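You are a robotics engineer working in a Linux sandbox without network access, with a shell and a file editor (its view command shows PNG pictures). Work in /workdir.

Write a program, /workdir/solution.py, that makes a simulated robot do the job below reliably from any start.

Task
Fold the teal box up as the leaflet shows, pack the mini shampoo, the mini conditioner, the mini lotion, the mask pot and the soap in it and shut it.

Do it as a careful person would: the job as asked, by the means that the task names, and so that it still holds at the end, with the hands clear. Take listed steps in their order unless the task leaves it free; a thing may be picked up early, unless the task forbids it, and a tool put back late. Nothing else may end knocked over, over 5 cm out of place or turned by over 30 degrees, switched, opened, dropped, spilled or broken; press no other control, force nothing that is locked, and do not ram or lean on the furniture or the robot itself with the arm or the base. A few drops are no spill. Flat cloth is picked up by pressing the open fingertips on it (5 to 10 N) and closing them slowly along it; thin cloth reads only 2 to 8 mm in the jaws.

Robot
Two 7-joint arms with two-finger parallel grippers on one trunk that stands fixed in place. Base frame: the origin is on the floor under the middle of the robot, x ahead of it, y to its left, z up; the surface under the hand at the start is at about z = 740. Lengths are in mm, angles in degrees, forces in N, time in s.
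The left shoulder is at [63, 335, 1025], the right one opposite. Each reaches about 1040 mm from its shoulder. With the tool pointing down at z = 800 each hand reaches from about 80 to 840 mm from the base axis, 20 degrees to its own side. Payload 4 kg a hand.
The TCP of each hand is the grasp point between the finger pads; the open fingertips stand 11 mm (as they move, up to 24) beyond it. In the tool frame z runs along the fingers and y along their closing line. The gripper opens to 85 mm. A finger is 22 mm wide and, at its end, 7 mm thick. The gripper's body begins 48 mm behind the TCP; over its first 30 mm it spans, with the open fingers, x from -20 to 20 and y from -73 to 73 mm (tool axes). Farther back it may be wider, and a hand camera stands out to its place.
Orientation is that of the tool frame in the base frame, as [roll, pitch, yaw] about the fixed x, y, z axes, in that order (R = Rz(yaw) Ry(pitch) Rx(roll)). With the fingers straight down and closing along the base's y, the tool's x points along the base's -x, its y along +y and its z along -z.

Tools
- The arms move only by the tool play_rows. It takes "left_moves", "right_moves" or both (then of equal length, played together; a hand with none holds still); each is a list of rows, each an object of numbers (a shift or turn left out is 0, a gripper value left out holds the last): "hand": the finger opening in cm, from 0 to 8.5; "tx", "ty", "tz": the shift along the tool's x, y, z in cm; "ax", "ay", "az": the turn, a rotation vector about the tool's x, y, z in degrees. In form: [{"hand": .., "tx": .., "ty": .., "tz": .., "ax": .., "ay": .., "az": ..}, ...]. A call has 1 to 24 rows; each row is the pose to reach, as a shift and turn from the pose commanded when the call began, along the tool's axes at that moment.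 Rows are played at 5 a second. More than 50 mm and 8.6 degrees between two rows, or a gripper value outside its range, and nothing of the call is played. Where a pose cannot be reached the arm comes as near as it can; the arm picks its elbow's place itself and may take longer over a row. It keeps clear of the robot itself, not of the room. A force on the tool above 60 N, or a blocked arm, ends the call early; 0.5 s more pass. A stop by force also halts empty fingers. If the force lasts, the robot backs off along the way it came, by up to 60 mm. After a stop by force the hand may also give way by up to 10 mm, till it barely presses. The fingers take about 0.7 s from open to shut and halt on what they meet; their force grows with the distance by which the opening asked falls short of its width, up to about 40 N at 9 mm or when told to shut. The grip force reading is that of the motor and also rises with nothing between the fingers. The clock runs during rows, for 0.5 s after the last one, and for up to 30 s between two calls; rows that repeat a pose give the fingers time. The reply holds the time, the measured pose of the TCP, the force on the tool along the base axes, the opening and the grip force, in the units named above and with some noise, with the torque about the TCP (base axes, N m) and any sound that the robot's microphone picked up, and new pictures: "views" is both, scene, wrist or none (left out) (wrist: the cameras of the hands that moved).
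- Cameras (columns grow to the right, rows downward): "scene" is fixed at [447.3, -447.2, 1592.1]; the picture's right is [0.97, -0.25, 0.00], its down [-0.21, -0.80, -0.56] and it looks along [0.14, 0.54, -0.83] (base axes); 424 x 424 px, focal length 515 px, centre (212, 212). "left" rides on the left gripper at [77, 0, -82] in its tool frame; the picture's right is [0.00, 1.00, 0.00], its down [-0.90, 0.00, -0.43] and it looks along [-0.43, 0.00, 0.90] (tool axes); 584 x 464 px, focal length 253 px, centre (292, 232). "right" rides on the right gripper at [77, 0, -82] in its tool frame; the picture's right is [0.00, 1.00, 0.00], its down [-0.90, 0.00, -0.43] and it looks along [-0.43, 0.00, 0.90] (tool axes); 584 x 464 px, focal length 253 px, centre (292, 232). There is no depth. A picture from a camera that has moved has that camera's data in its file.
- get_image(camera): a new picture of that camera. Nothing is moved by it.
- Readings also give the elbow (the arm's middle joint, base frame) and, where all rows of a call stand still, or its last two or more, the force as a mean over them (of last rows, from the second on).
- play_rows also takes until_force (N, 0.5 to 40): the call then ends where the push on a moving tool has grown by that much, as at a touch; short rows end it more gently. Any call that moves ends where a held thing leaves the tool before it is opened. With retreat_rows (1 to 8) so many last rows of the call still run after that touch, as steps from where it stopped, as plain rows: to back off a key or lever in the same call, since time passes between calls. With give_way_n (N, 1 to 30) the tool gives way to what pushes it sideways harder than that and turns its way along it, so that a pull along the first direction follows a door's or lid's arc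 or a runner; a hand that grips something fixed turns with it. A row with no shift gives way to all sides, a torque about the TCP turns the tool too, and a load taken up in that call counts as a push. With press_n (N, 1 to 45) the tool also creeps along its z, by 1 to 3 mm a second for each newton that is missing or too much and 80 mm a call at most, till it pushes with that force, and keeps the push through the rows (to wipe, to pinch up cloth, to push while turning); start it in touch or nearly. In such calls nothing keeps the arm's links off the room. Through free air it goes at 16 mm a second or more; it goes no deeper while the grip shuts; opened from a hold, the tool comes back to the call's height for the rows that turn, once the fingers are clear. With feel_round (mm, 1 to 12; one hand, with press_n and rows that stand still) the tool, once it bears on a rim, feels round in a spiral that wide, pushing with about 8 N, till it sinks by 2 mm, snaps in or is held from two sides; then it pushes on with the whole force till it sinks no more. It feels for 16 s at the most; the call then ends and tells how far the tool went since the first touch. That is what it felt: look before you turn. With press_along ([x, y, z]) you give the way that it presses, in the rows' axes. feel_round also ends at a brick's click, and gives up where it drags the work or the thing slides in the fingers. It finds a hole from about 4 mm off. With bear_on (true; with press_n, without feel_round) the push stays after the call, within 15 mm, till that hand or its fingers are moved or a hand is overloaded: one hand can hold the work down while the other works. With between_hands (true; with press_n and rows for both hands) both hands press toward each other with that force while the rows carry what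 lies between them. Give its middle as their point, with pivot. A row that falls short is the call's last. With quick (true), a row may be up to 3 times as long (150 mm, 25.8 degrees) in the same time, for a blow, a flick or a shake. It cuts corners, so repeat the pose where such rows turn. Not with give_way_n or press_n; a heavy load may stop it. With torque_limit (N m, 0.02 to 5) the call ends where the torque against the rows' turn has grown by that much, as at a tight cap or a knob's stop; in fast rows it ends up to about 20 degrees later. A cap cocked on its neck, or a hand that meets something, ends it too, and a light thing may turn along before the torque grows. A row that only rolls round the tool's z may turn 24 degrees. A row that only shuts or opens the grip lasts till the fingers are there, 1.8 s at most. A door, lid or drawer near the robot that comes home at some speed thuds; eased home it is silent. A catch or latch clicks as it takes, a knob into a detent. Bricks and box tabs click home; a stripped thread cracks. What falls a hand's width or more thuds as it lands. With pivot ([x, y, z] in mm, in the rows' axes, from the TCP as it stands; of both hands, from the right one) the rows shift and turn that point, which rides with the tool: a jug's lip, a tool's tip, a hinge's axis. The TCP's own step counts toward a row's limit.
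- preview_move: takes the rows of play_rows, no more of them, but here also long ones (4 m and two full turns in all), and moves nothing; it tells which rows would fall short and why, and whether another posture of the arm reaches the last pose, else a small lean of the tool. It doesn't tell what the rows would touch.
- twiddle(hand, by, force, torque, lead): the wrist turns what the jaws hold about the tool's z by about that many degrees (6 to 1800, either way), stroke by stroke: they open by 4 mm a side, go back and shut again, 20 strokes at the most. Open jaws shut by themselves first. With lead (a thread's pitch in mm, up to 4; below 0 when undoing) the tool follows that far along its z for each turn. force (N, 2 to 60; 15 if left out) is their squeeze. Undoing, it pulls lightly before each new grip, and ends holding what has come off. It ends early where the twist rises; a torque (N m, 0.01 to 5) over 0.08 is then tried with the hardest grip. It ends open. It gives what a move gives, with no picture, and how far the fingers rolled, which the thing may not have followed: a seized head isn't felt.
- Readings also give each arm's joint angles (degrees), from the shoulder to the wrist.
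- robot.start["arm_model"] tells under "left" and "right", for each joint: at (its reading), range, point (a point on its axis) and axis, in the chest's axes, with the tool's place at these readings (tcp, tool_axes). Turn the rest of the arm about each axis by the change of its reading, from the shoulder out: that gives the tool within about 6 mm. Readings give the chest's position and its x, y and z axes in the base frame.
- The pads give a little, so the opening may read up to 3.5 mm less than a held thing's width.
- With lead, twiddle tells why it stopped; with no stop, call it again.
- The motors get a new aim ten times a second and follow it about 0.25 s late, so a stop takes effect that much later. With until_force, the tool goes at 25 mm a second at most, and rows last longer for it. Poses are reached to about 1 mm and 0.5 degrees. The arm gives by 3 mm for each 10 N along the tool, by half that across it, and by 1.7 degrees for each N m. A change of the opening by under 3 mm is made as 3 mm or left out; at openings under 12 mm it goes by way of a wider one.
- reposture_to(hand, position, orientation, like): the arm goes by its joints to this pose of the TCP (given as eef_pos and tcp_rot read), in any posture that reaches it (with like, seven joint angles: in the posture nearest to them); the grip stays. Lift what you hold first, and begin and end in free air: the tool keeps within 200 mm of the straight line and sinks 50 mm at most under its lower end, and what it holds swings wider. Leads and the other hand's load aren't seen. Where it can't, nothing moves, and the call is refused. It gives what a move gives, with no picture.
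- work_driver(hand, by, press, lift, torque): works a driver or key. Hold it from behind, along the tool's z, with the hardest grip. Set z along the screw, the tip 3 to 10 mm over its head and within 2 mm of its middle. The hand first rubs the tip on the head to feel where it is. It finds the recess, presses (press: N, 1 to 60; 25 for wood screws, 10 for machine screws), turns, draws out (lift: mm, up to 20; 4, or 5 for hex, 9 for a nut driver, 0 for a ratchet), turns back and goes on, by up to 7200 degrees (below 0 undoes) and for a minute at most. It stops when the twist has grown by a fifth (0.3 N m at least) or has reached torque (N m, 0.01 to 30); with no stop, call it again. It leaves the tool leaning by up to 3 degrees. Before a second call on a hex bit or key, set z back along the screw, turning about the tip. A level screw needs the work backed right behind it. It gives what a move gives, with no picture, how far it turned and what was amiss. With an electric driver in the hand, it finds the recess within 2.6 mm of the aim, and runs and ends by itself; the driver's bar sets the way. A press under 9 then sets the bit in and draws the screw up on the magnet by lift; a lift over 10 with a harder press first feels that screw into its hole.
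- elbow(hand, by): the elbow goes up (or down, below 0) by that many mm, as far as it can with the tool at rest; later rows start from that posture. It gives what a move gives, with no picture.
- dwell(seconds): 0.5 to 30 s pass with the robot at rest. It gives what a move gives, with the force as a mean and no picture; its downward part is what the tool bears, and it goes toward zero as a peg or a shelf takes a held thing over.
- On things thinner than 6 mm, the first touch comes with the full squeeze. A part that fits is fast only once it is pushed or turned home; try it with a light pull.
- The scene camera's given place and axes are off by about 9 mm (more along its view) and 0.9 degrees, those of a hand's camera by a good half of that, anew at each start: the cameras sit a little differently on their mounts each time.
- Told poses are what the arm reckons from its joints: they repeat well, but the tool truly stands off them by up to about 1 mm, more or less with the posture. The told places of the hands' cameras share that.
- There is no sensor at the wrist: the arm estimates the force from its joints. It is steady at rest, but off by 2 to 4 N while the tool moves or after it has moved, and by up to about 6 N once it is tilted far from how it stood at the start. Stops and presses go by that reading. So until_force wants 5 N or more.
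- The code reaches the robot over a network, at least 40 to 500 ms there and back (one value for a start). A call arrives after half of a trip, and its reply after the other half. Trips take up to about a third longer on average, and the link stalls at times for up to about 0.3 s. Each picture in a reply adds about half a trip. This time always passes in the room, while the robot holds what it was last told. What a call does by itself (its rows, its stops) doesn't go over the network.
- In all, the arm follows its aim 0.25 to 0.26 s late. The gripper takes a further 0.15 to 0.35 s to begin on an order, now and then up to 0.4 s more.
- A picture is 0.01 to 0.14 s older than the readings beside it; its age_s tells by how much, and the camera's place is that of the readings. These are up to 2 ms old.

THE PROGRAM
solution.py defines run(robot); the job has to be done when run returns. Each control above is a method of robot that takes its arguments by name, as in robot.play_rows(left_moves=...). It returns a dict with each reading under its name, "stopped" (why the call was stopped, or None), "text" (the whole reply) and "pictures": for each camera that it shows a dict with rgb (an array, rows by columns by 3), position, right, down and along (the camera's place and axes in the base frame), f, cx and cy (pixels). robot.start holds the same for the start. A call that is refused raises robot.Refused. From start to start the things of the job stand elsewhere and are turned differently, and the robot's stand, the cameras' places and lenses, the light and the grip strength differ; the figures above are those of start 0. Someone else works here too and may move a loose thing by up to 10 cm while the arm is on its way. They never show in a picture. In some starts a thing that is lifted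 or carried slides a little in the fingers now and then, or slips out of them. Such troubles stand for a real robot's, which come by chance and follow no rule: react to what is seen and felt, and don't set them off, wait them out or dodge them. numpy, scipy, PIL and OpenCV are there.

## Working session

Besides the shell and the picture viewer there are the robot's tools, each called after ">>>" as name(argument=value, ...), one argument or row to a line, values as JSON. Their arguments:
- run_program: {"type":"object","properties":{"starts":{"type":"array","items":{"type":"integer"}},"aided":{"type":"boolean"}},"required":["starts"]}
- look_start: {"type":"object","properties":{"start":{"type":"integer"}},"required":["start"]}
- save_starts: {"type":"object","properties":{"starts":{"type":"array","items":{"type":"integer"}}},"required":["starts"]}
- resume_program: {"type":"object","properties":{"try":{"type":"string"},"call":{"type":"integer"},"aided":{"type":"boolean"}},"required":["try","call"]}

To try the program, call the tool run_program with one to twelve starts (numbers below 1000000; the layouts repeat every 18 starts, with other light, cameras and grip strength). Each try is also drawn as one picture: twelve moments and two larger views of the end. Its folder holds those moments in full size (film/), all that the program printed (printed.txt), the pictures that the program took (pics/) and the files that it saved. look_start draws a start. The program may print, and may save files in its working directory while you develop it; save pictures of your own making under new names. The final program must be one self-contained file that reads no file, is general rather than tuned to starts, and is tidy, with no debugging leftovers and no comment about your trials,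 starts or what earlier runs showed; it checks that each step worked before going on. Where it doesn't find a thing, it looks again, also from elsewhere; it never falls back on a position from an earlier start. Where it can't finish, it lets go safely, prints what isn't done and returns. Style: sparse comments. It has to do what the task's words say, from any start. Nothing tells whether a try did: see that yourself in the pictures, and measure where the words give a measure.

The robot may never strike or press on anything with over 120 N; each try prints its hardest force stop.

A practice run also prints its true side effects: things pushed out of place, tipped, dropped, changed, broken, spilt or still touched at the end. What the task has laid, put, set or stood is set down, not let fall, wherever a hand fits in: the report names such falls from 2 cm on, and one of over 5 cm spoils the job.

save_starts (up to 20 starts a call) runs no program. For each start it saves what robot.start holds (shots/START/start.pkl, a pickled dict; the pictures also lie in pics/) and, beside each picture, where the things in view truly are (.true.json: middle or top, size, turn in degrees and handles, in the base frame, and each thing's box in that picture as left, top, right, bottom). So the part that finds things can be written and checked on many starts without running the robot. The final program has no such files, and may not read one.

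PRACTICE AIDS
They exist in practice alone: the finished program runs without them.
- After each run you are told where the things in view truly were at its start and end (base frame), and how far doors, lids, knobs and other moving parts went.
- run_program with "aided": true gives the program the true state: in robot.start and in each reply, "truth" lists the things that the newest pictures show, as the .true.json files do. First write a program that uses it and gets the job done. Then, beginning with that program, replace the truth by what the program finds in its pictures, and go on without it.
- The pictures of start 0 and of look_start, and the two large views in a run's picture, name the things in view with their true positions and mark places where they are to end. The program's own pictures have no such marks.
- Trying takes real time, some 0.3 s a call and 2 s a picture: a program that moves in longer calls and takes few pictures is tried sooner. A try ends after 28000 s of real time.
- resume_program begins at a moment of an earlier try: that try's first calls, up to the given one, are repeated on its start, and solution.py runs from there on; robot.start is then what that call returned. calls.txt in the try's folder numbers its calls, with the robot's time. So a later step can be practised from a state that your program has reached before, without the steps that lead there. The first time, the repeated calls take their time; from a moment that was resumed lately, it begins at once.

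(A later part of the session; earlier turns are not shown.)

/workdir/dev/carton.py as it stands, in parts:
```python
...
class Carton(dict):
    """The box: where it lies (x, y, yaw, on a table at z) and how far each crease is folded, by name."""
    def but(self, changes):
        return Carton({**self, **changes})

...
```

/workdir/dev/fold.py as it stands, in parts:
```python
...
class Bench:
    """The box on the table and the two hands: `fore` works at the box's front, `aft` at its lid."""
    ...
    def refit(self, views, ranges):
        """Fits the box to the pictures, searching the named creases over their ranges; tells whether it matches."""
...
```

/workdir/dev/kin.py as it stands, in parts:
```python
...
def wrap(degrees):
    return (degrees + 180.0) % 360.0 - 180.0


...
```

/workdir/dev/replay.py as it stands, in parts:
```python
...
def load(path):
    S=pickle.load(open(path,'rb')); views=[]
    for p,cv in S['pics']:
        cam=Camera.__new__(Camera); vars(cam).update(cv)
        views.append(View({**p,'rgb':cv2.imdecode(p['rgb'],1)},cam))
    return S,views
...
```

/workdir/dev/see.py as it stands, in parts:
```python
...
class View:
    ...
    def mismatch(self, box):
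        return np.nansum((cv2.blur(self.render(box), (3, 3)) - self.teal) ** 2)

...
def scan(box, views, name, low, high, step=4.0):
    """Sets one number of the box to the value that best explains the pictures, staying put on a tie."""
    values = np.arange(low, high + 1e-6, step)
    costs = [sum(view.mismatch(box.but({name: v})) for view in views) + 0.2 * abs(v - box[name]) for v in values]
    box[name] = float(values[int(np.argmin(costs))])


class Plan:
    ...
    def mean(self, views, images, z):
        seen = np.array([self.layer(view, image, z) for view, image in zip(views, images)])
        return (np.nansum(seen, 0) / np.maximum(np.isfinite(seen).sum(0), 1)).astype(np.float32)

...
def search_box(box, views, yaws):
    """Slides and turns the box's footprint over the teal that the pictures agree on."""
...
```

View /workdir/pics/v.png

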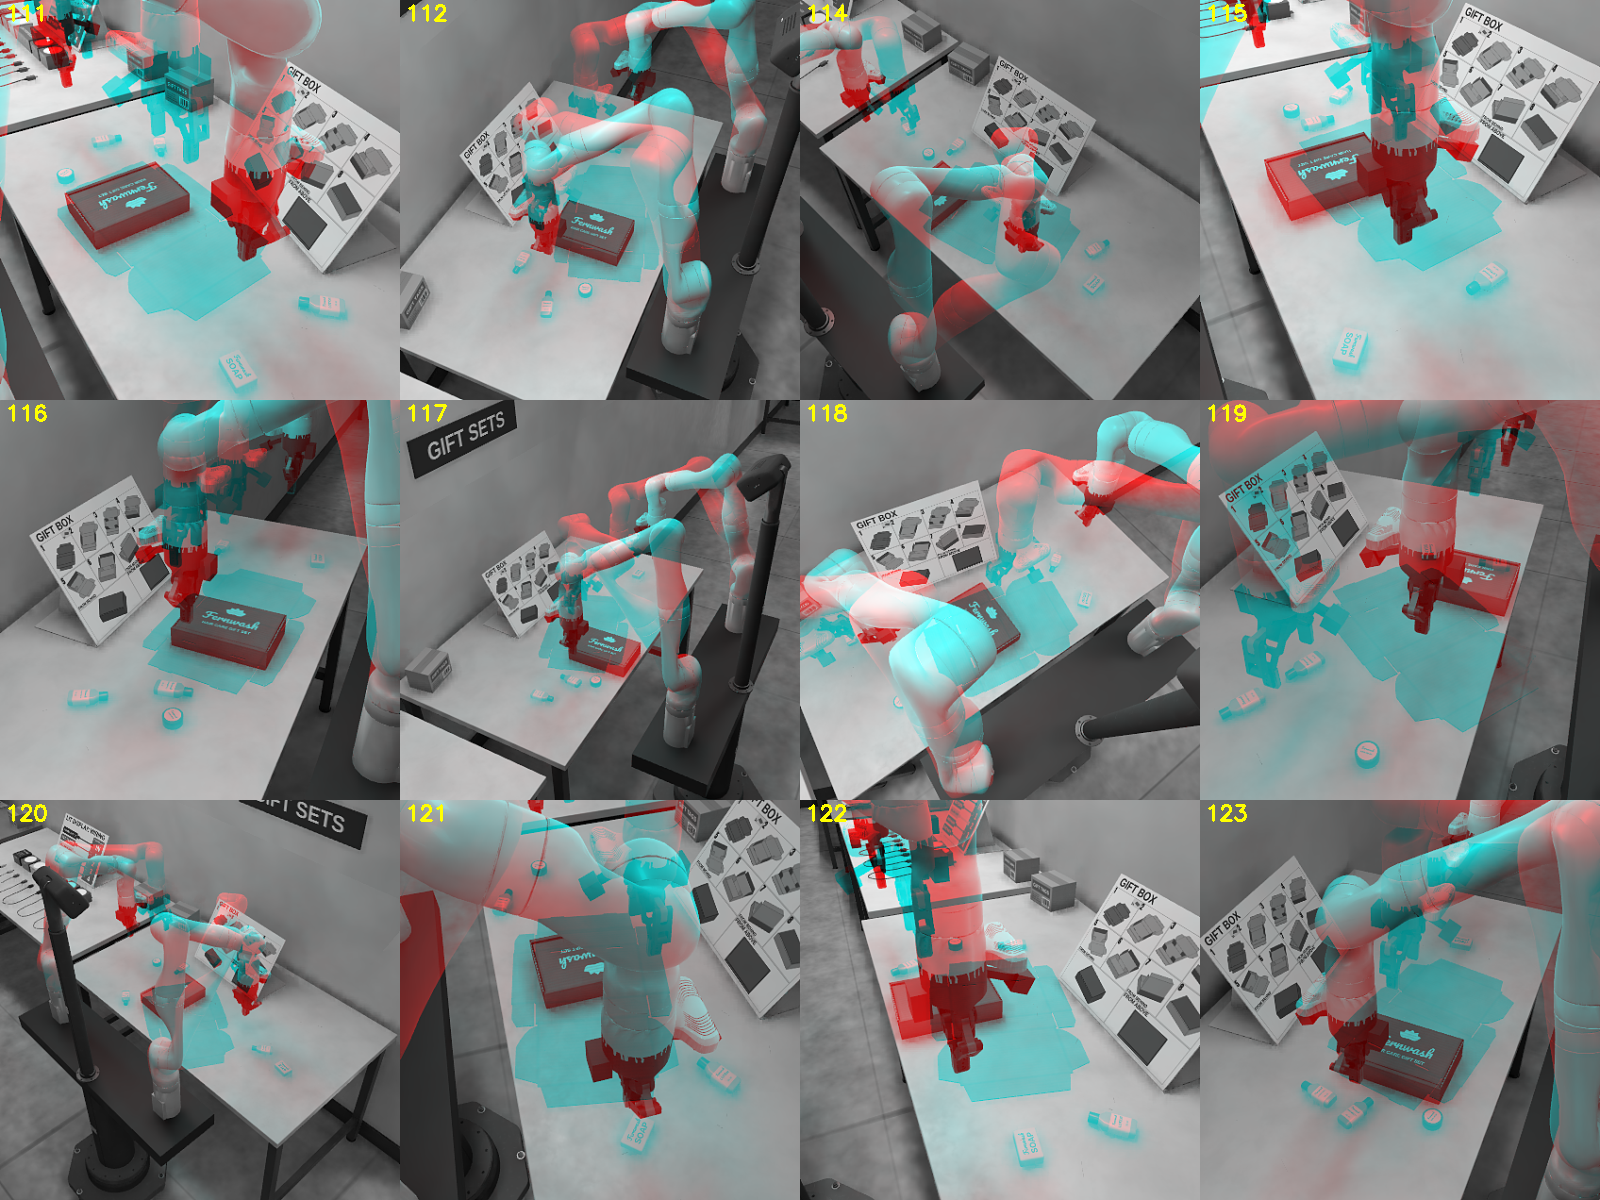

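```bash
cd /workdir; ls runs/066_start116 runs/066_start116/film; sed -n 1,5p runs/066_start116/calls.txt; cat runs/066_start116/printed.txt; ls pics | head -50
```

```text
runs/066_start116:
calls.txt
film
film.png
pics
printed.txt
solution.py

runs/066_start116/film:
00_0s.png
01_47s.png
02_75s.png
03_114s.png
04_158s.png
05_221s.png
06_281s.png
07_388s.png
08_534s.png
09_696s.png
10_772s.png
11_879s.png
1 1.4 s play_rows
2 3.5 s reposture_to
3 5.6 s reposture_to
4 5.7 s get_image
5 5.8 s get_image
The box is folded, packed and shut.
a.png
blank.npy
items.npy
lay0.png
lay1.png
s0big.png
scenes0.png
scenes1.png
v.png
```

```bash
cd /workdir/dev; cat dwells.py during.py inside.py brief.sh show.sh replay.py; ./brief.sh 065 | head -80
```

```text
"""dwells.py RUN : when each dwell came (3 s: a crease sets; under 1.5 s: a held thing left the fingers)."""
import sys,glob
for d in sorted(glob.glob('/workdir/runs/%s*'%sys.argv[1])):
    L=[l.split() for l in open(d+'/calls.txt') if l[0].isdigit()]
    print(d[-9:],len(L),' '.join('%.0f%s'%(float(b[1]),'(SLIP)' if float(b[1])-float(a[1])<2 else '') for a,b in zip(L,L[1:]) if b[3]=='dwell'),'| reposture',sum(l[3]=='reposture_to' for l in L))
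"""during.py RUNFOLDER T0 T1 : the pictures taken between two times."""
import cv2,numpy as np,glob,json,sys
d='/workdir/runs/'+sys.argv[1]; t0,t1=map(float,sys.argv[2:4])
ts=[float(l.split()[1]) for l in open(d+'/calls.txt') if 'get_image' in l]
fs=[f for f in sorted(glob.glob(d+'/pics/*.png'),key=lambda f:int(f.split('/')[-1].split('_')[0])) if '/000_' not in f]
print(len(ts),len(fs)); ims=[]
for t,f in zip(ts,fs):
    if t0<t<t1:
        im=cv2.resize(cv2.imread(f),(408,324)); cv2.putText(im,'%s %.0f'%(f.split('/')[-1][:-4],t),(5,20),0,0.6,(0,0,255),2); ims.append(im)
        print(f[-14:],np.round(json.load(open(f[:-3]+'json'))['position']))
while len(ims)%4: ims.append(ims[0]*0)
cv2.imwrite('/workdir/pics/v.png',np.vstack([np.hstack(ims[k:k+4]) for k in range(0,len(ims),4)]))
import pickle,glob,sys,numpy as np
exec(open('/workdir/dev/kin.py').read())
for d in sorted(glob.glob('/workdir/runs/%s*'%sys.argv[1])):
    try: S=pickle.load(open(d+'/state_shut.pkl','rb'))
    except Exception: print(d,'-'); continue
    T=S['T']; b=T['teal box']; R=rot(UP,b['yaw']); c=np.array(b['centre'])
    print(d[-11:],*['%s(%.0f,%.0f,%.0f|%.0f,t%.0f)'%(k.split()[-1][:4],*((np.array(T[k]['centre'])-c)@R),(T[k]['yaw']-b['yaw'])%180,T[k].get('tilt',0)) for k in ('mini shampoo','mini conditioner','mini lotion','mask pot','soap')])
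#!/bin/bash
# brief.sh run-prefix : the notable lines of each log
cd /workdir/runs
for d in $1*; do echo "## $d"; grep -E "FAILED|DONE|!!|BAD|STOP|REFUSED|LIMIT|short|^END|goal|HEARD|Error" $d/log.txt | grep -v "STOP:.*the force on the tool chan" | cut -c1-${2:-170} | head -${3:-14}; done
#!/bin/bash
# show.sh [sed expression] [run folder]
cd /workdir/runs; d=${2:-$(ls | tail -1)}; echo $d; cut -c1-230 $d/log.txt | sed -n "${1:-p}"
from off import *
def load(path):
    S=pickle.load(open(path,'rb')); views=[]
    for p,cv in S['pics']:
        cam=Camera.__new__(Camera); vars(cam).update(cv)
        views.append(View({**p,'rgb':cv2.imdecode(p['rgb'],1)},cam))
    return S,views
def draw(view,*boxes):
    im=np.clip(view.rgb*200,0,255).astype(np.uint8); im[np.isnan(view.teal),2]=150
    for box,col in zip(boxes,((255,0,0),(255,255,0))):
        r=(view.render(box)>0.5).astype(np.uint8)
        im[cv2.morphologyEx(r,cv2.MORPH_GRADIENT,np.ones((2,2),np.uint8))>0]=col
    return im
if __name__=='__main__':
    ims=[]
    for a in sys.argv[1:]:
        run,n=a.split(':'); S,views=load(glob.glob('/workdir/runs/%s/looks/%04d_*.pkl'%(run,int(n)))[0])
        ims+=[draw(v,Carton(S['true'] or S['box'])) for v in views[:2]]
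    while len(ims)%min(3,len(ims)): ims.append(ims[0]*0)
    n=min(3,len(ims)); cv2.imwrite('/workdir/pics/v.png',np.vstack([np.hstack(ims[k:k+n]) for k in range(0,len(ims),n)])[...,::-1])
## 065_start0
   !! PLAN 0 {'fool make_room': (60, -60, 15), 'mini shampoo': (0, -72), 'tuck': 'abort'}
   box (552,200,187) edge 331.0 goal (460,65,180)
   !! FAULT belief 60 -60 15
   56 SEE BAD 4/200 0.1s err(54,-62,13)  
   !! Lost the box does not look as expected
   213 SEE BAD 29/154 0.2s err(-5,10,8) ls=84/90 lfe=-9/70 
   !! Lost the box does not look as expected
238 t422 make_room>slide:1464 L(-55,-23,3) R(54,223,3) STOP:stopped in row 8 (right hand): the force on the tool passed its limit  x=467
347 t598 press>bear:252 R(71,-70,59) STOP:stopped in row 1 (left hand): the held thing left the tool; the comman wt=50
357 t611 attempt>roll:1100 L(-59,-73,6)g14 r(71,-68,54)F(-1,1,42) HEARD:click, click wt=89 iw=92
   !! FAULT drop mini shampoo 0 -72
   !! Slipped a thing slipped out of the fingers
499 t863 pack>after_slip:1391 L(-1,-73,112)g12 STOP:stopped in row 3 (left hand): the held thing left the tool; the comman shampoo(490,198,755,172)
   !! FAULT tuck abort
## 065_start1
   !! PLAN 1 {'late sides': (-50, 60, -10), 'mini conditioner': (30, -88), 'tuck': (0, -12)}
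   box (515,-20,178) edge 231.0 goal (451,65,180)
   !! FAULT belief -50 60 -10
   100 SEE BAD 0/186 0.0s err(-51,61,-10)  
   !! Lost the box does not look as expected
311 t539 attempt>roll:1099 L(-61,-74,7)g9 r(73,-69,55)F(-0,-1,44) HEARD:click, click wt=80 iw=101
   !! FAULT drop mini conditioner 30 -88
   !! Slipped a thing slipped out of the fingers
545 t964 stow>stow:1547 R(-167,91,75)g12 STOP:stopped in row 24 (right hand): the held thing left the tool; the comm soap(627,-44,750,0)
   !! Slipped a thing slipped out of the fingers
   !! FAULT belief 0.1520596759841346 11.99903653861174 0
===== DONE 631 1108.8
END fw=89 wt=88 iw=91 bw=88 l=94 lf=86 rs=90 rbe=90 rfe=90 rlw=91 ls=90 lbe=90 lfe=90 llw=90 x=451 y=96 yaw=180 z=740
## 065_start100
   !! PLAN 10 {}
   box (371,103,171) edge 179.0 goal (409,65,180)
45 t82 clear_way>pick:1341 R(23,383,34)g60 LIMIT3 q(12,24,-3,144,6,12,-75) 
46 t85 pick>touch:242 R(23,383,7)g60 LIMIT3 q(-7,34,-29,145,75,16,-146) 
47 t88 clear_way>pick:1343 R(23,383,4)g40 LIMIT3 q(-7,34,-29,145,75,16,-146) 
48 t89 clear_way>put_aside:1380 R(22,383,35)g40 LIMIT3 q(-18,30,-42,143,56,24,-128) soap(286,-272,781,0)
224 t408 attempt>roll:1093 L(-61,-64,16)g26 r(-0,22,8)F(2,-0,35) STOP:stopped in row 2 (left hand): the held thing left the tool; the comman wt=19 iw=134 ls=89
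240 t432 attempt>roll:1099 L(-60,-73,7)g9 r(71,-69,55)F(1,0,44) HEARD:click, click wt=81 iw=100
278 t487 fold_flap>bend:970 l(-0,175,9)F(-3,0,40) R(175,218,4) LIMIT3 q(52,30,8,142,-26,9,-110) 
===== DONE 529 925.9
END fw=89 wt=88 iw=91 bw=88 l=93 lf=87 rs=90 rbe=89 rfe=90 rlw=90 ls=89 lbe=90 lfe=90 llw=90 x=412 y=83 yaw=-180 z=740
## 065_start11
   !! PLAN 11 {'shove back_ears': (50, 50, -10), 'mask pot': (45, 35), 'tuck': (0, 10)}
   box (548,81,54) edge 327.0 goal (456,-65,0)
   !! FAULT shove back_ears
   !! shoved
   178 SEE BAD 11/295 0.1s err(-47,-44,7)  
   !! Lost the box does not look as expected
319 t530 attempt>roll:1093 l(-0,21,8)F(-0,4,37) R(59,-60,49)g44 STOP:stopped in row 2 (right hand): the held thing left the tool; the comma fw=86 iw=94
321 t534 attempt>roll:1093 l(-0,21,8)F(-0,3,36) R(61,-60,43)g40 STOP:stopped in row 3 (right hand): the held thing left the tool; the comma iw=108
324 t538 attempt>roll:1093 l(-0,21,8)F(0,3,36) R(61,-63,24)F(2,-4,-1)g29 STOP:stopped in row 2 (right hand): the held thing left the tool; the comma wt=9 iw=135 rfe=90
327 t541 attempt>roll:1093 l(-0,21,8)F(-0,3,36) R(60,-66,9)g24 STOP:stopped in row 1 (right hand): the held thing left the tool; the comma wt=28
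339 t559 press>bear:252 L(-73,-68,56) q(84,46,27,92,2,34,-158) STOP:stopped in row 2 (right hand): the held thing left the tool; the comma HEARD:click, click wt=80 iw=99
506 t825 approach>travel:226 L(290,510,215)g70 LIMIT3 q(-7,68,13,2,-12,109,-50)  left hand out of reach, approached as far as the arm can: row 18 (row 18: joint 4 at its 
   !! FAULT drop mask pot 45 35
   !! Slipped a thing slipped out of the fingers
## 065_start12
   !! PLAN 12 {'shove lid_flaps': (-20, 70, 10), 'mini lotion': (140, 55), 'soap': (0, -90)}
   box (437,2,149) edge 231.0 goal (451,65,180)
250 t439 press>bear:247 R(72,-71,60) STOP:stopped in row 1 (left hand): the held thing left the tool; the comman wt=49 iw=124
259 t451 attempt>roll:1100 L(-59,-73,7)g14 r(71,-69,55)F(-0,2,44) HEARD:click, click wt=90 iw=91
   !! FAULT shove lid_flaps
   !! shoved
   284 SEE BAD 2/188 0.1s err(8,-65,-7)  
   !! Lost the box does not look as expected
   !! FAULT drop mini lotion 140 55
   !! Slipped a thing slipped out of the fingers
538 t933 pack>stow:1879 R(-175,105,75)g12 STOP:stopped in row 23 (right hand): the held thing left the tool; the comm soap(629,-61,750,0)
   !! Slipped a thing slipped out of the fingers
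   !! Lost the mask pot is not to be seen
   !! Lost the mask pot is not to be seen
## 065_start13
   !! PLAN 13 {'fool pack': (50, -60, 12), 'soap': (0, 10), 'mini conditioner': (0, -100)}
   box (481,81,170) edge 279.0 goal (484,65,180)
247 t448 press>bear:247 R(72,-71,58) STOP:stopped in row 4 (left hand): the held thing left the tool; the comman wt=61 iw=112 ls=88
256 t460 attempt>roll:1100 L(-59,-72,6)g14 r(71,-70,54)F(1,-1,42) HEARD:click, click wt=89 iw=91 rs=89
   !! FAULT belief 50 -60 12
   397 SEE BAD 1/173 0.4s err(52,-63,12)  
   !! Lost the box does not look as expected
   399 SEE BAD 8/103 0.2s err(-15,12,-18)  
```

View /workdir/pics/s0big.png

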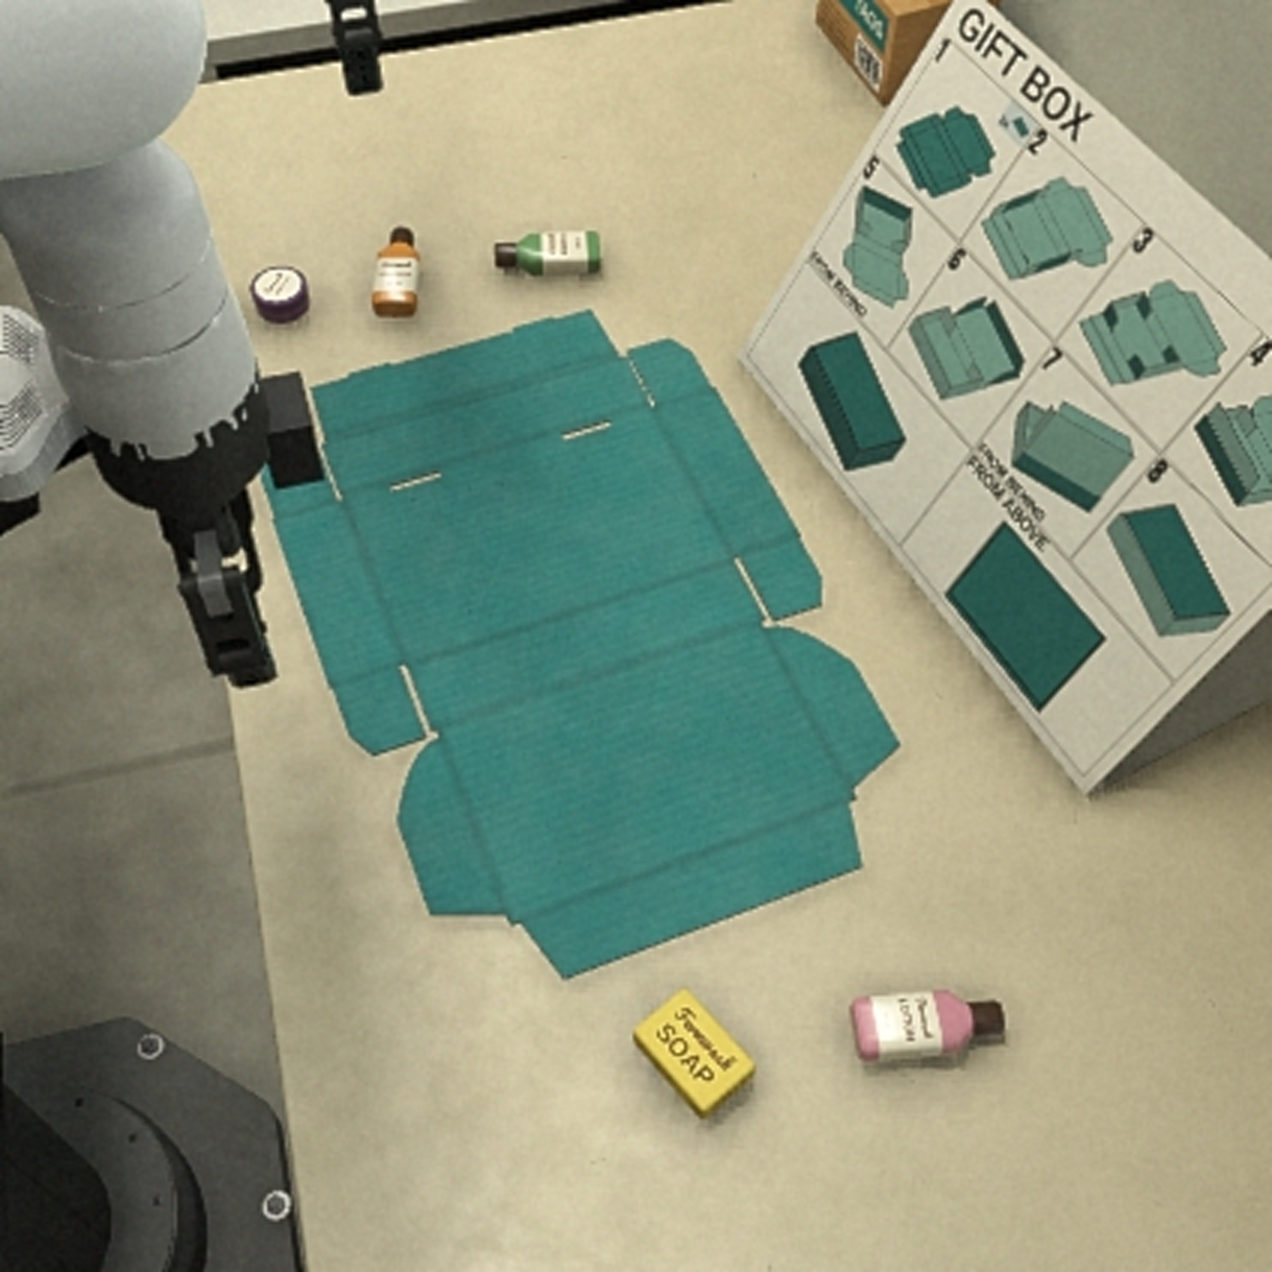

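```bash
cd /workdir/runs; grep -h "Slipped" -B1 */log.txt 2>/dev/null | grep -v "FAULT\|^--" | grep -c "STOP"; for f in */log.txt; do grep -H -B2 "!! Slipped" $f | grep "STOP" | cut -c1-220; done | head -40
```

```text
0
063_start12/log.txt-484 t854 pack>stow:1507 R(-178,292,38)g12 STOP:stopped in row 14 (right hand): the held thing left the tool; the comm soap(624,-260,750,0)
063_start28/log.txt-59 t107 set_down>touch:240 R(98,508,20)g12 q(-56,40,-48,130,58,35,-92) STOP:stopped in row 1 (right hand): the held thing left the tool; the comma 
065_start1/log.txt-545 t964 stow>stow:1547 R(-167,91,75)g12 STOP:stopped in row 24 (right hand): the held thing left the tool; the comm soap(627,-44,750,0)
065_start12/log.txt-538 t933 pack>stow:1879 R(-175,105,75)g12 STOP:stopped in row 23 (right hand): the held thing left the tool; the comm soap(629,-61,750,0)
```

```bash
cd /workdir/runs; for s in 2 13; do echo "## $s"; n=$(grep -n "FAULT drop" 065_start$s/log.txt | tail -1 | cut -d: -f1); sed -n "$n,+45p" 065_start$s/log.txt | cut -c1-170 | grep -v "rest>travel\|together"; done
```

```text
## 2
   !! FAULT drop soap 116 55
575 t940 pack>stow:1883 R(-116,54,75)g50 soap(553,21,802,3)
576 t942 pack>stow:1884 R(-116,54,73)g12 bw=40 soap(552,19,802,0)
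   !! Slipped a thing slipped out of the fingers
577 t944 pack>after_slip:1391 R(-116,55,130)g12 soap(552,18,802,3)
578 t946 pack>after_slip:1392 R(-116,55,138)g70 
   579 FIND soap 0.60 at(552,18,83) err(-0,0,84)
581 t950 approach>travel:226 R(-113,68,215)g70 
   582 FIND soap 0.67 at(568,5,90) err(16,-13,-89)
584 t953 approach>travel:226 R(-131,69,215)g70 
   585 FIND soap 0.67 at(566,6,90) err(14,-12,-89)
586 t954 pick>travel:226 R(-129,78,99)g60 
587 t956 pack>pick:1341 R(-130,74,57)F(-1,-1,23)g73 wt=92 ls=92 lbe=98 x=453 yaw=-179 shampoo(506,46,753,179) conditioner(408,42,753,1) lotion(514,104,753,1) pot(443,99,7
588 t957 pick>touch:242 R(-134,81,38)F(0,2,4)g68 STOP:stopped in row 2 (right hand): the force on the tool changed by as muc lbe=93 soap(569,19,805,14)
589 t963 pack>pick:1347 R(-136,80,38)g66 
590 t964 pack>pick:1348 R(-131,79,70)g58 STOP:stopped in row 3 (right hand): the held thing left the tool; the comma soap(565,20,802,5)
591 t965 pack>pick:1348 R(-129,79,101)g56 
593 t967 approach>travel:226 R(-128,79,216)g70 
   594 FIND soap 0.60 at(582,6,83) err(17,-13,-88)
596 t969 approach>travel:226 R(-145,59,214)g70 
   597 FIND soap 0.63 at(576,3,83) err(11,-16,-88)
599 t971 approach>travel:226 R(-139,61,214)g70 
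   600 FIND soap 0.63 at(578,4,83) err(13,-15,-88)
601 t973 pick>travel:226 R(-142,60,100)g60 
602 t974 pack>pick:1341 R(-143,58,48)F(-1,-3,14)g71 lbe=90 x=467 y=84 shampoo(522,49,753,178) conditioner(424,45,753,2) lotion(529,108,753,2) pot(458,102,754,0) soap(580,
603 t976 pick>touch:242 R(-144,61,30)g72 STOP:stopped in row 3 (right hand): the force on the tool changed by as muc lbe=88 soap(579,20,802,6)
604 t982 pack>pick:1347 R(-142,61,30)g72 
605 t983 pack>pick:1348 R(-141,61,63)g60 STOP:stopped in row 3 (right hand): the held thing left the tool; the comma soap(574,19,802,4)
606 t984 pack>pick:1348 R(-141,61,99)g56 soap(570,20,801,4)
608 t986 approach>travel:226 R(-141,61,216)g70 
   609 FIND soap 0.47 at(549,10,68) err(-21,-10,75)
611 t988 approach>travel:226 R(-108,75,216)g70 
   612 FIND soap 0.38 at(578,7,4) err(8,-13,11)
   617 FIND soap 0.14
   620 FIND soap 0.14
## 13
   !! FAULT drop mini conditioner 0 -100
457 t816 pack>stow:1883 L(-0,-100,75)g44 conditioner(496,166,757,118)
458 t818 pack>stow:1884 L(-0,-100,73)g12 
   !! Slipped a thing slipped out of the fingers
459 t819 pack>after_slip:1391 L(-1,-100,131)g12 
460 t822 pack>after_slip:1392 L(-1,-100,138)g70 
   461 FIND mini conditioner 0.87 at(490,166,-2) err(-6,-0,179)
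463 t825 approach>travel:226 L(4,-90,100)g70 
   464 FIND mini conditioner 0.82 at(489,166,-2) err(-7,-0,179)
465 t827 pick>travel:226 L(5,-91,101)g54 
466 t828 travel>settle:192 L(6,-91,101)g54 
467 t830 pack>pick:1341 L(7,-91,34)g54 
468 t832 pick>touch:242 L(6,-90,7)g54 
469 t838 pack>pick:1343 L(6,-90,5)g30 wt=87 iw=94 x=483 y=81 yaw=178 shampoo(527,43,760,96) conditioner(496,169,757,89)
470 t840 stow>stow:1546 L(6,-91,76)g30 shampoo(527,44,829,97) conditioner(496,170,828,89)
471 t841 stow>stow:1547 L(6,-91,76)g30 x=485 shampoo(530,45,829,96)
472 t843 stow>stow:1548 L(57,35,74)g30 x=433 y=-43 shampoo(478,-80,827,97) conditioner(444,45,826,89)
   474 SEE BAD 2/113 0.3s err(55,121,1)  
   !! Lost the box does not look as expected
   476 SEE BAD 13/286 0.2s err(2,4,-10) iw=90/94 
   !! Lost the box is not to be seen
477 t849 lower>touch:242 L(58,35,15)g30 shampoo(477,-80,769,97) conditioner(443,45,767,89)
478 t850 set_down>touch:242 L(58,35,5)g30 STOP:stopped in row 2 (left hand): the force on the tool changed by as much shampoo(478,-81,760,96) conditioner(444,44,757,89)
479 t852 retire>set_down:1368 L(58,35,6)g39 wt=85 conditioner(444,47,757,84)
480 t854 retire>set_down:1369 L(58,36,101)g39 
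   496 SEE ok 788/916 2.7s err(-0,-0,0) wt=90/85 iw=90/94 bw=34/34 lf=61/62 rbe=89/88 rlw=94/92 lbe=91/90 llw=91/90 
498 t887 approach>travel:226 L(7,-84,214)g70 
   499 FIND mini conditioner 0.71 at(439,45,2) err(-5,-2,3)
500 t889 pick>travel:226 L(4,-87,100)g54 
501 t891 pack>pick:1341 L(5,-88,34)g54 
502 t892 pick>touch:242 L(5,-88,7)g54 
503 t899 pack>pick:1343 L(5,-88,4)g30 iw=97 rbe=88 x=436 y=-39 yaw=-178 shampoo(483,-74,760,96) conditioner(444,49,757,89)
504 t901 stow>stow:1546 L(4,-88,76)F(0,-1,-4)g30 shampoo(484,-73,829,97) conditioner(444,50,829,90)
505 t902 stow>stow:1547 L(5,-88,75)g30 x=432 yaw=179 shampoo(477,-76,830,97)
506 t904 stow>stow:1548 L(58,36,74)g30 x=377 y=-162 shampoo(423,-199,828,97) conditioner(390,-74,827,90)
   508 SEE BAD 1/228 0.3s err(56,117,1) wt=90/84 iw=90/97 
```

```bash
cd /workdir/runs; for s in 11 12 15 16; do echo "## $s"; n=$(grep -n "FAULT drop" 065_start$s/log.txt | tail -1 | cut -d: -f1); sed -n "$n,+26p" 065_start$s/log.txt | cut -c1-150 | grep -v "rest>travel\|together"; done
```

```text
## 11
   !! FAULT drop mask pot 45 35
554 t902 pack>stow:1883 L(44,35,76)g53 pot(507,-50,774,4)
555 t904 pack>stow:1884 L(44,35,72)g12 
   !! Slipped a thing slipped out of the fingers
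556 t905 pack>after_slip:1391 L(44,35,130)g12 
557 t907 pack>after_slip:1392 L(44,35,138)g70 
   558 FIND mask pot 0.19 at(504,-59,0) err(-3,-9,0)
560 t910 approach>travel:226 L(44,35,215)g70 
   561 FIND mask pot 0.27 at(504,-59,0) err(-3,-9,0)
   566 FIND mask pot 0.22
   569 FIND mask pot 0.22
   572 FIND mask pot 0.14
   575 FIND mask pot 0.14
   578 FIND mask pot 0.13
   581 FIND mask pot 0.10
   !! Lost the mask pot is not to be seen
## 12
   !! FAULT drop mini lotion 140 55
483 t846 pack>stow:1883 R(-139,54,75)g44 lotion(587,30,779,59)
484 t849 pack>stow:1884 R(-139,54,73)g12 lotion(588,25,779,56)
   !! Slipped a thing slipped out of the fingers
485 t850 pack>after_slip:1391 R(-139,54,130)g12 
486 t852 pack>after_slip:1392 R(-138,54,139)g71 
   487 FIND mini lotion 0.84 at(583,28,180) err(-5,2,4)
489 t855 approach>travel:226 R(-144,51,216)g71 
   490 FIND mini lotion 0.83 at(588,24,172) err(-0,-2,-4)
491 t857 pick>travel:226 R(-149,56,100)g55 
492 t858 pack>pick:1341 R(-149,57,34)g55 
493 t860 pick>touch:242 R(-149,57,6)g54 
494 t862 pack>pick:1343 R(-149,57,4)g34 
495 t864 stow>stow:1546 R(-149,57,76)g34 x=447 lotion(588,23,850,56)
496 t866 stow>stow:1547 R(-149,57,76)g34 
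497 t867 stow>stow:1548 R(-68,-22,75)g34 lotion(504,97,850,56)
   499 SEE ok 189/217 0.2s err(0,1,-0)  
500 t869 stow>settle:192 R(-67,-23,73)g34 lotion(504,96,847,57)
501 t870 stow>settle:192 R(-68,-22,75)g34 lotion(506,96,850,56)
502 t873 lower>touch:242 R(-69,-22,13)g34 lotion(506,96,788,57)
503 t874 set_down>touch:242 R(-69,-22,7)g34 STOP:stopped in row 1 (right hand): the force on the tool changed by as muc lotion(506,96,782,56)
504 t876 stow>set_down:1368 R(-68,-21,9)g42 y=73 shampoo(500,43,753,2) lotion(483,95,753,2)
505 t878 stow>set_down:1369 R(-68,-21,100)g42 
506 t879 look_inside>travel:226 R(-0,-5,135)g70 
   507 FIND mini lotion 1.07 at(482,96,186) err(-1,1,0)
## 15
   !! FAULT drop soap 70 -72
596 t1141 pack>stow:1883 R(-70,-71,72)g50 soap(525,120,765,122)
597 t1144 pack>stow:1884 R(-70,-71,69)g12 
   !! Slipped a thing slipped out of the fingers
598 t1145 pack>after_slip:1391 R(-70,-70,127)g12 
599 t1147 pack>after_slip:1392 R(-70,-71,135)g70 
   600 FIND soap 0.63 at(509,118,4) err(-16,-2,5)
602 t1155 travel>settle:192 R(14,412,220) 
603 t1157 approach>travel:226 L(-46,-45,215)g70 
   604 FIND soap 0.78 at(522,122,-2) err(-3,2,-1)
605 t1159 pick>travel:226 L(-69,-51,100)g52 
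606 t1160 pack>pick:1341 L(-68,-51,61)g52 
607 t1162 pick>touch:242 L(-69,-51,53)g52 STOP:stopped in row 3 (left hand): the force on the tool changed by as much 
608 t1163 pack>pick:1347 L(-69,-51,54)g56 
609 t1165 pack>pick:1348 L(-70,-50,101)g56 
611 t1167 approach>travel:226 L(-69,-51,216)g70 
   612 FIND soap 0.68 at(520,121,-2) err(-5,2,-1)
614 t1170 approach>travel:226 L(-68,-49,215)g70 
   615 FIND soap 0.67 at(516,121,-2) err(-9,2,-1)
616 t1173 pick>travel:226 L(-63,-49,100)g52 
617 t1174 pack>pick:1341 L(-62,-49,62)g52 
618 t1176 pick>touch:242 L(-63,-49,54)g52 STOP:stopped in row 3 (left hand): the force on the tool changed by as much 
619 t1177 pack>pick:1347 L(-62,-49,55)g56 
620 t1179 pack>pick:1348 L(-63,-50,100)g56 
## 16
   !! FAULT drop mini shampoo 90 55
447 t713 pack>stow:1883 L(88,55,72)g44 rbe=87 shampoo(526,-11,753,2)
448 t715 pack>stow:1884 L(88,55,70)g12 
   !! Slipped a thing slipped out of the fingers
449 t716 pack>after_slip:1391 L(88,56,128)g12 
450 t718 pack>after_slip:1392 L(88,56,136)g70 
   451 FIND mini shampoo 0.72 at(523,-11,182) err(-3,-0,0)
453 t720 approach>travel:226 L(79,53,216)g70 
   454 FIND mini shampoo 0.75 at(523,-11,182) err(-3,-0,0)
455 t722 pick>travel:226 L(78,53,100)g46 
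456 t722 pack>pick:1341 L(78,53,63)g46 
457 t724 pick>touch:242 L(78,53,50)g46 STOP:stopped in row 3 (left hand): the force on the tool changed by as much rs=92 x=456
458 t725 pack>pick:1347 L(78,53,51)g50 
459 t727 pack>pick:1348 L(78,53,101)g50 
461 t729 approach>travel:226 L(78,52,216)g70 
   462 FIND mini shampoo 0.69 at(525,-11,182) err(-3,-0,0)
464 t730 approach>travel:226 L(80,52,215)g70 
   465 FIND mini shampoo 0.70 at(525,-11,182) err(-3,-0,0)
466 t732 pick>travel:226 L(80,53,100)g46 
467 t733 pack>pick:1341 L(80,53,63)g46 
468 t734 pick>touch:242 L(80,52,49)g46 STOP:stopped in row 3 (left hand): the force on the tool changed by as much rbe=89
469 t736 pack>pick:1347 L(80,52,50)g50 
470 t737 pack>pick:1348 L(80,54,100)g50 
```

```bash
cd /workdir/dev; cat off.py ed.py; cd ../runs; grep -H -B1 "the box is not to be seen" 06[0-9]*/log.txt | grep SEE | cut -c1-150; grep -H -A3 "does not look as expected" 065*/log.txt | grep "SEE ok" | cut -c1-120
```

```text
import json,glob,sys,time,pickle,os
for f in "kin.py rig.py carton.py see.py items.py fold.py job.py".split(): exec(open('/workdir/dev/'+f).read())
np.set_printoptions(precision=0, suppress=True, linewidth=200)
def pic(path):
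    j=json.load(open(path[:-3]+'json')); j['rgb']=cv2.imread(path)[...,::-1].copy(); return j
def survey(d):
    files=[f for f in sorted(glob.glob(d+'/pics/*.png')) if '000_' not in f and 'scene' not in f][:14]
    P={h:[pic(f) for f in files if h in os.path.basename(f)] for h in ('left','right')}
    cams={h:Camera(P[h]) for h in P}
    views=[View(p,cams[h]) for h in P for p in P[h]]
    box=flat_blank(0,0,0,740.); search_box(box,views,np.arange(0,360,3))
    fit(box,views,dict(x=20,y=20,yaw=5),(16,10,6,3,2,2),list(cams.values()))
    its=wanted_items(); sc=[it.find(views,box,740,(150,-700),(900,700)) for it in its]
    return views,box,its,sc
if __name__=='__main__':
    mos=[]
    for d in sys.argv[1:]:
        views,box,its,sc=survey(d); tb=Table(views,box,its); plan=tb.plan
        print(d,[round(box[k]) for k in ('x','y','yaw')],np.array(sc)*100,tb.edge)
        im=np.clip(plan.mean(views,[v.rgb for v in views],740)*190,0,255).astype(np.uint8); im[tb.taken,0]=255; im[~tb.taken&~tb.bare,2]=160
        im=im[::-1,::-1].copy(); cv2.putText(im,'%s %d'%(d.split('start')[-1],tb.edge),(0,280),0,.6,(255,255,0)); mos.append(im)
    while len(mos)%min(4,len(mos)): mos.append(mos[0]*0)
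    n=min(4,len(mos)); cv2.imwrite('/workdir/pics/v.png',np.vstack([np.hstack(mos[k:k+n]) for k in range(0,len(mos),n)])[...,::-1])
def sub(path, *pairs):
    s=open(path).read()
    for old,new in pairs:
        assert s.count(old)==1,(path,s.count(old),old)
        s=s.replace(old,new)
    open(path,'w').write(s)
def cut(path,a,b=None):
    s=open(path).read(); i=s.index(a); return s[i:s.index(b,i)] if b else s[i:]
065_start13/log.txt-   399 SEE BAD 8/103 0.2s err(-15,12,-18)  
065_start13/log.txt-   476 SEE BAD 13/286 0.2s err(2,4,-10) iw=90/94 
065_start13/log.txt-   510 SEE BAD 57/311 0.2s err(-13,-56,-5) wt=90/84 iw=90/97 
065_start13/log.txt-   547 SEE BAD 40/264 0.1s err(-8,2,-5) wt=90/82 iw=90/99 
065_start14/log.txt-   467 SEE BAD 25/92 0.2s err(15,1,0) bw=39/29 rbe=85/90 
065_start2/log.txt-   759 SEE BAD 20/178 0.2s err(-4,-171,-57) wt=30/91 iw=96/89 bw=39/3 rbe=93/89 ls=94/89 lbe=133/98 lfe=131/90 
065_start2/log.txt-   779 SEE BAD 171/786 12.2s err(10,-85,-4) fw=50/89 wt=22/90 iw=55/89 bw=39/1 lf=36/63 rs=91/90 rbe=133/89 rfe=107/90 rlw=93/93 ls
```

```bash
cd /workdir/dev; nproc; cat > x12.py <<'EOF'
from replay import *
from multiprocessing import Pool
import random
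cv2.setNumThreads(1)
def old(job, views):
    box=job.box; before=Carton(box)
    search_box(box, views, before["yaw"] + np.arange(-45, 46, 3))
    for name, span, step in (("x", 24, 4), ("y", 24, 4), ("yaw", 8, 2)) * 2:
        scan(box, views, name, box[name] - span, box[name] + span, step)
def descend(box, views):
    for span in (120, 60, 24, 12):
        for name, scale in (("x", 1), ("y", 1), ("yaw", 0.3)):
            scan(box, views, name, box[name] - span*scale, box[name] + span*scale, span*scale/6)
def new(job, views):
    box=job.box; before=Carton(box)
    search_box(box, views, before["yaw"] + np.arange(-45, 46, 3))
    for b in (box,before): descend(b,views)
    box.update(min((box,before),key=lambda b: sum(v.mismatch(b) for v in views)))
def new2(job, views):
    box=job.box; before=Carton(box)
    search_box(box, views, before["yaw"] + np.arange(-45, 46, 3))
    for b in (box,before): nudge(b,views)
    box.update(min((box,before),key=lambda b: sum(v.mismatch(b) for v in views)))
MOVES=np.array([m for m in np.ndindex(3,3,3) if m!=(1,1,1)])-1
def nudge(box, views):
    cost=lambda b: sum(v.mismatch(b) for v in views)
    best=cost(box)
    for step in (32,16,8,4,2):
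        for _ in range(8):
            near=[box.but({"x":box["x"]+step*a,"y":box["y"]+step*b,"yaw":box["yaw"]+step*c/3}) for a,b,c in MOVES]
            costs=[cost(b) for b in near]
            if min(costs)>=best: break
            best=min(costs); box.update(near[int(np.argmin(costs))])
def one(a):
    path,seed=a
    S,views=load(path); rng=np.random.default_rng(seed); out=[]
    d=rng.uniform(-1,1,3)*[75,75,15]
    for f in FUNS:
        job=Bench.__new__(Bench); job.holder=None; job.least_match=0.42
        job.box=Carton(S['box']); 
        for k,v in zip(('x','y','yaw'),d): job.box[k]=S['true'][k]+v
        t=time.time(); f(job,views); ok=job.refit(views,{}); b=job.box; tr=S['true']
        e=np.array([b['x']-tr['x'],b['y']-tr['y'],wrap(b['yaw']-tr['yaw'])])
        out.append((ok,np.abs(e).max()<4,time.time()-t,e))
    return path,len(views),S['box']['back wall'],out
FUNS=[old,new,new2]
if __name__=='__main__':
    random.seed(1); paths=[]
    for r in (0,1,5,14,17,100):
        for p in sorted(glob.glob('/workdir/runs/065_start%d/looks/*refit.pkl'%r)):
            S=pickle.load(open(p,'rb'))
            if S['true'] and not S['what'] and len(S['pics'])<3 and S['box']['back wall']>10 and abs(S['box']['back wall']-S['true']['back wall'])<12: paths.append(p)
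    print(len(paths)); 
    with Pool(4) as pool:
        R=pool.map(one,[(p,i) for i,p in enumerate(paths)])
    for p,n,bw,out in R:
        if not all(o[0] and o[1] for o in out[1:]): print(p[14:],n,round(bw),*[(o[0],o[3]) for o in out])
    for k,f in enumerate(FUNS): print(f.__name__,'good',sum(r[3][k][0] and r[3][k][1] for r in R),'false',sum(r[3][k][0] and not r[3][k][1] for r in R),'t',np.mean([r[3][k][2] for r in R]).round(1))
EOF
timeout 550 python3 x12.py
```

```text
2
46
065_start5/looks/0581_refit.pkl 2 40 (np.False_, array([-16.,  -2.,   2.])) (np.True_, array([-4.,  1.,  0.])) (np.True_, array([-4.,  1.,  0.]))
065_start14/looks/0465_refit.pkl 2 39 (np.False_, array([7., 1., 0.])) (np.False_, array([8., 1., 0.])) (np.False_, array([7., 1., 0.]))
065_start14/looks/0467_refit.pkl 2 39 (np.False_, array([9., 1., 0.])) (np.False_, array([7., 1., 0.])) (np.False_, array([7., 1., 0.]))
065_start17/looks/0558_refit.pkl 2 39 (np.True_, array([-2.,  0.,  1.])) (np.False_, array([25., -2., -7.])) (np.True_, array([-2.,  0.,  1.]))
old good 31 false 0 t 1.1
new good 42 false 1 t 3.8
new2 good 43 false 1 t 6.6
```

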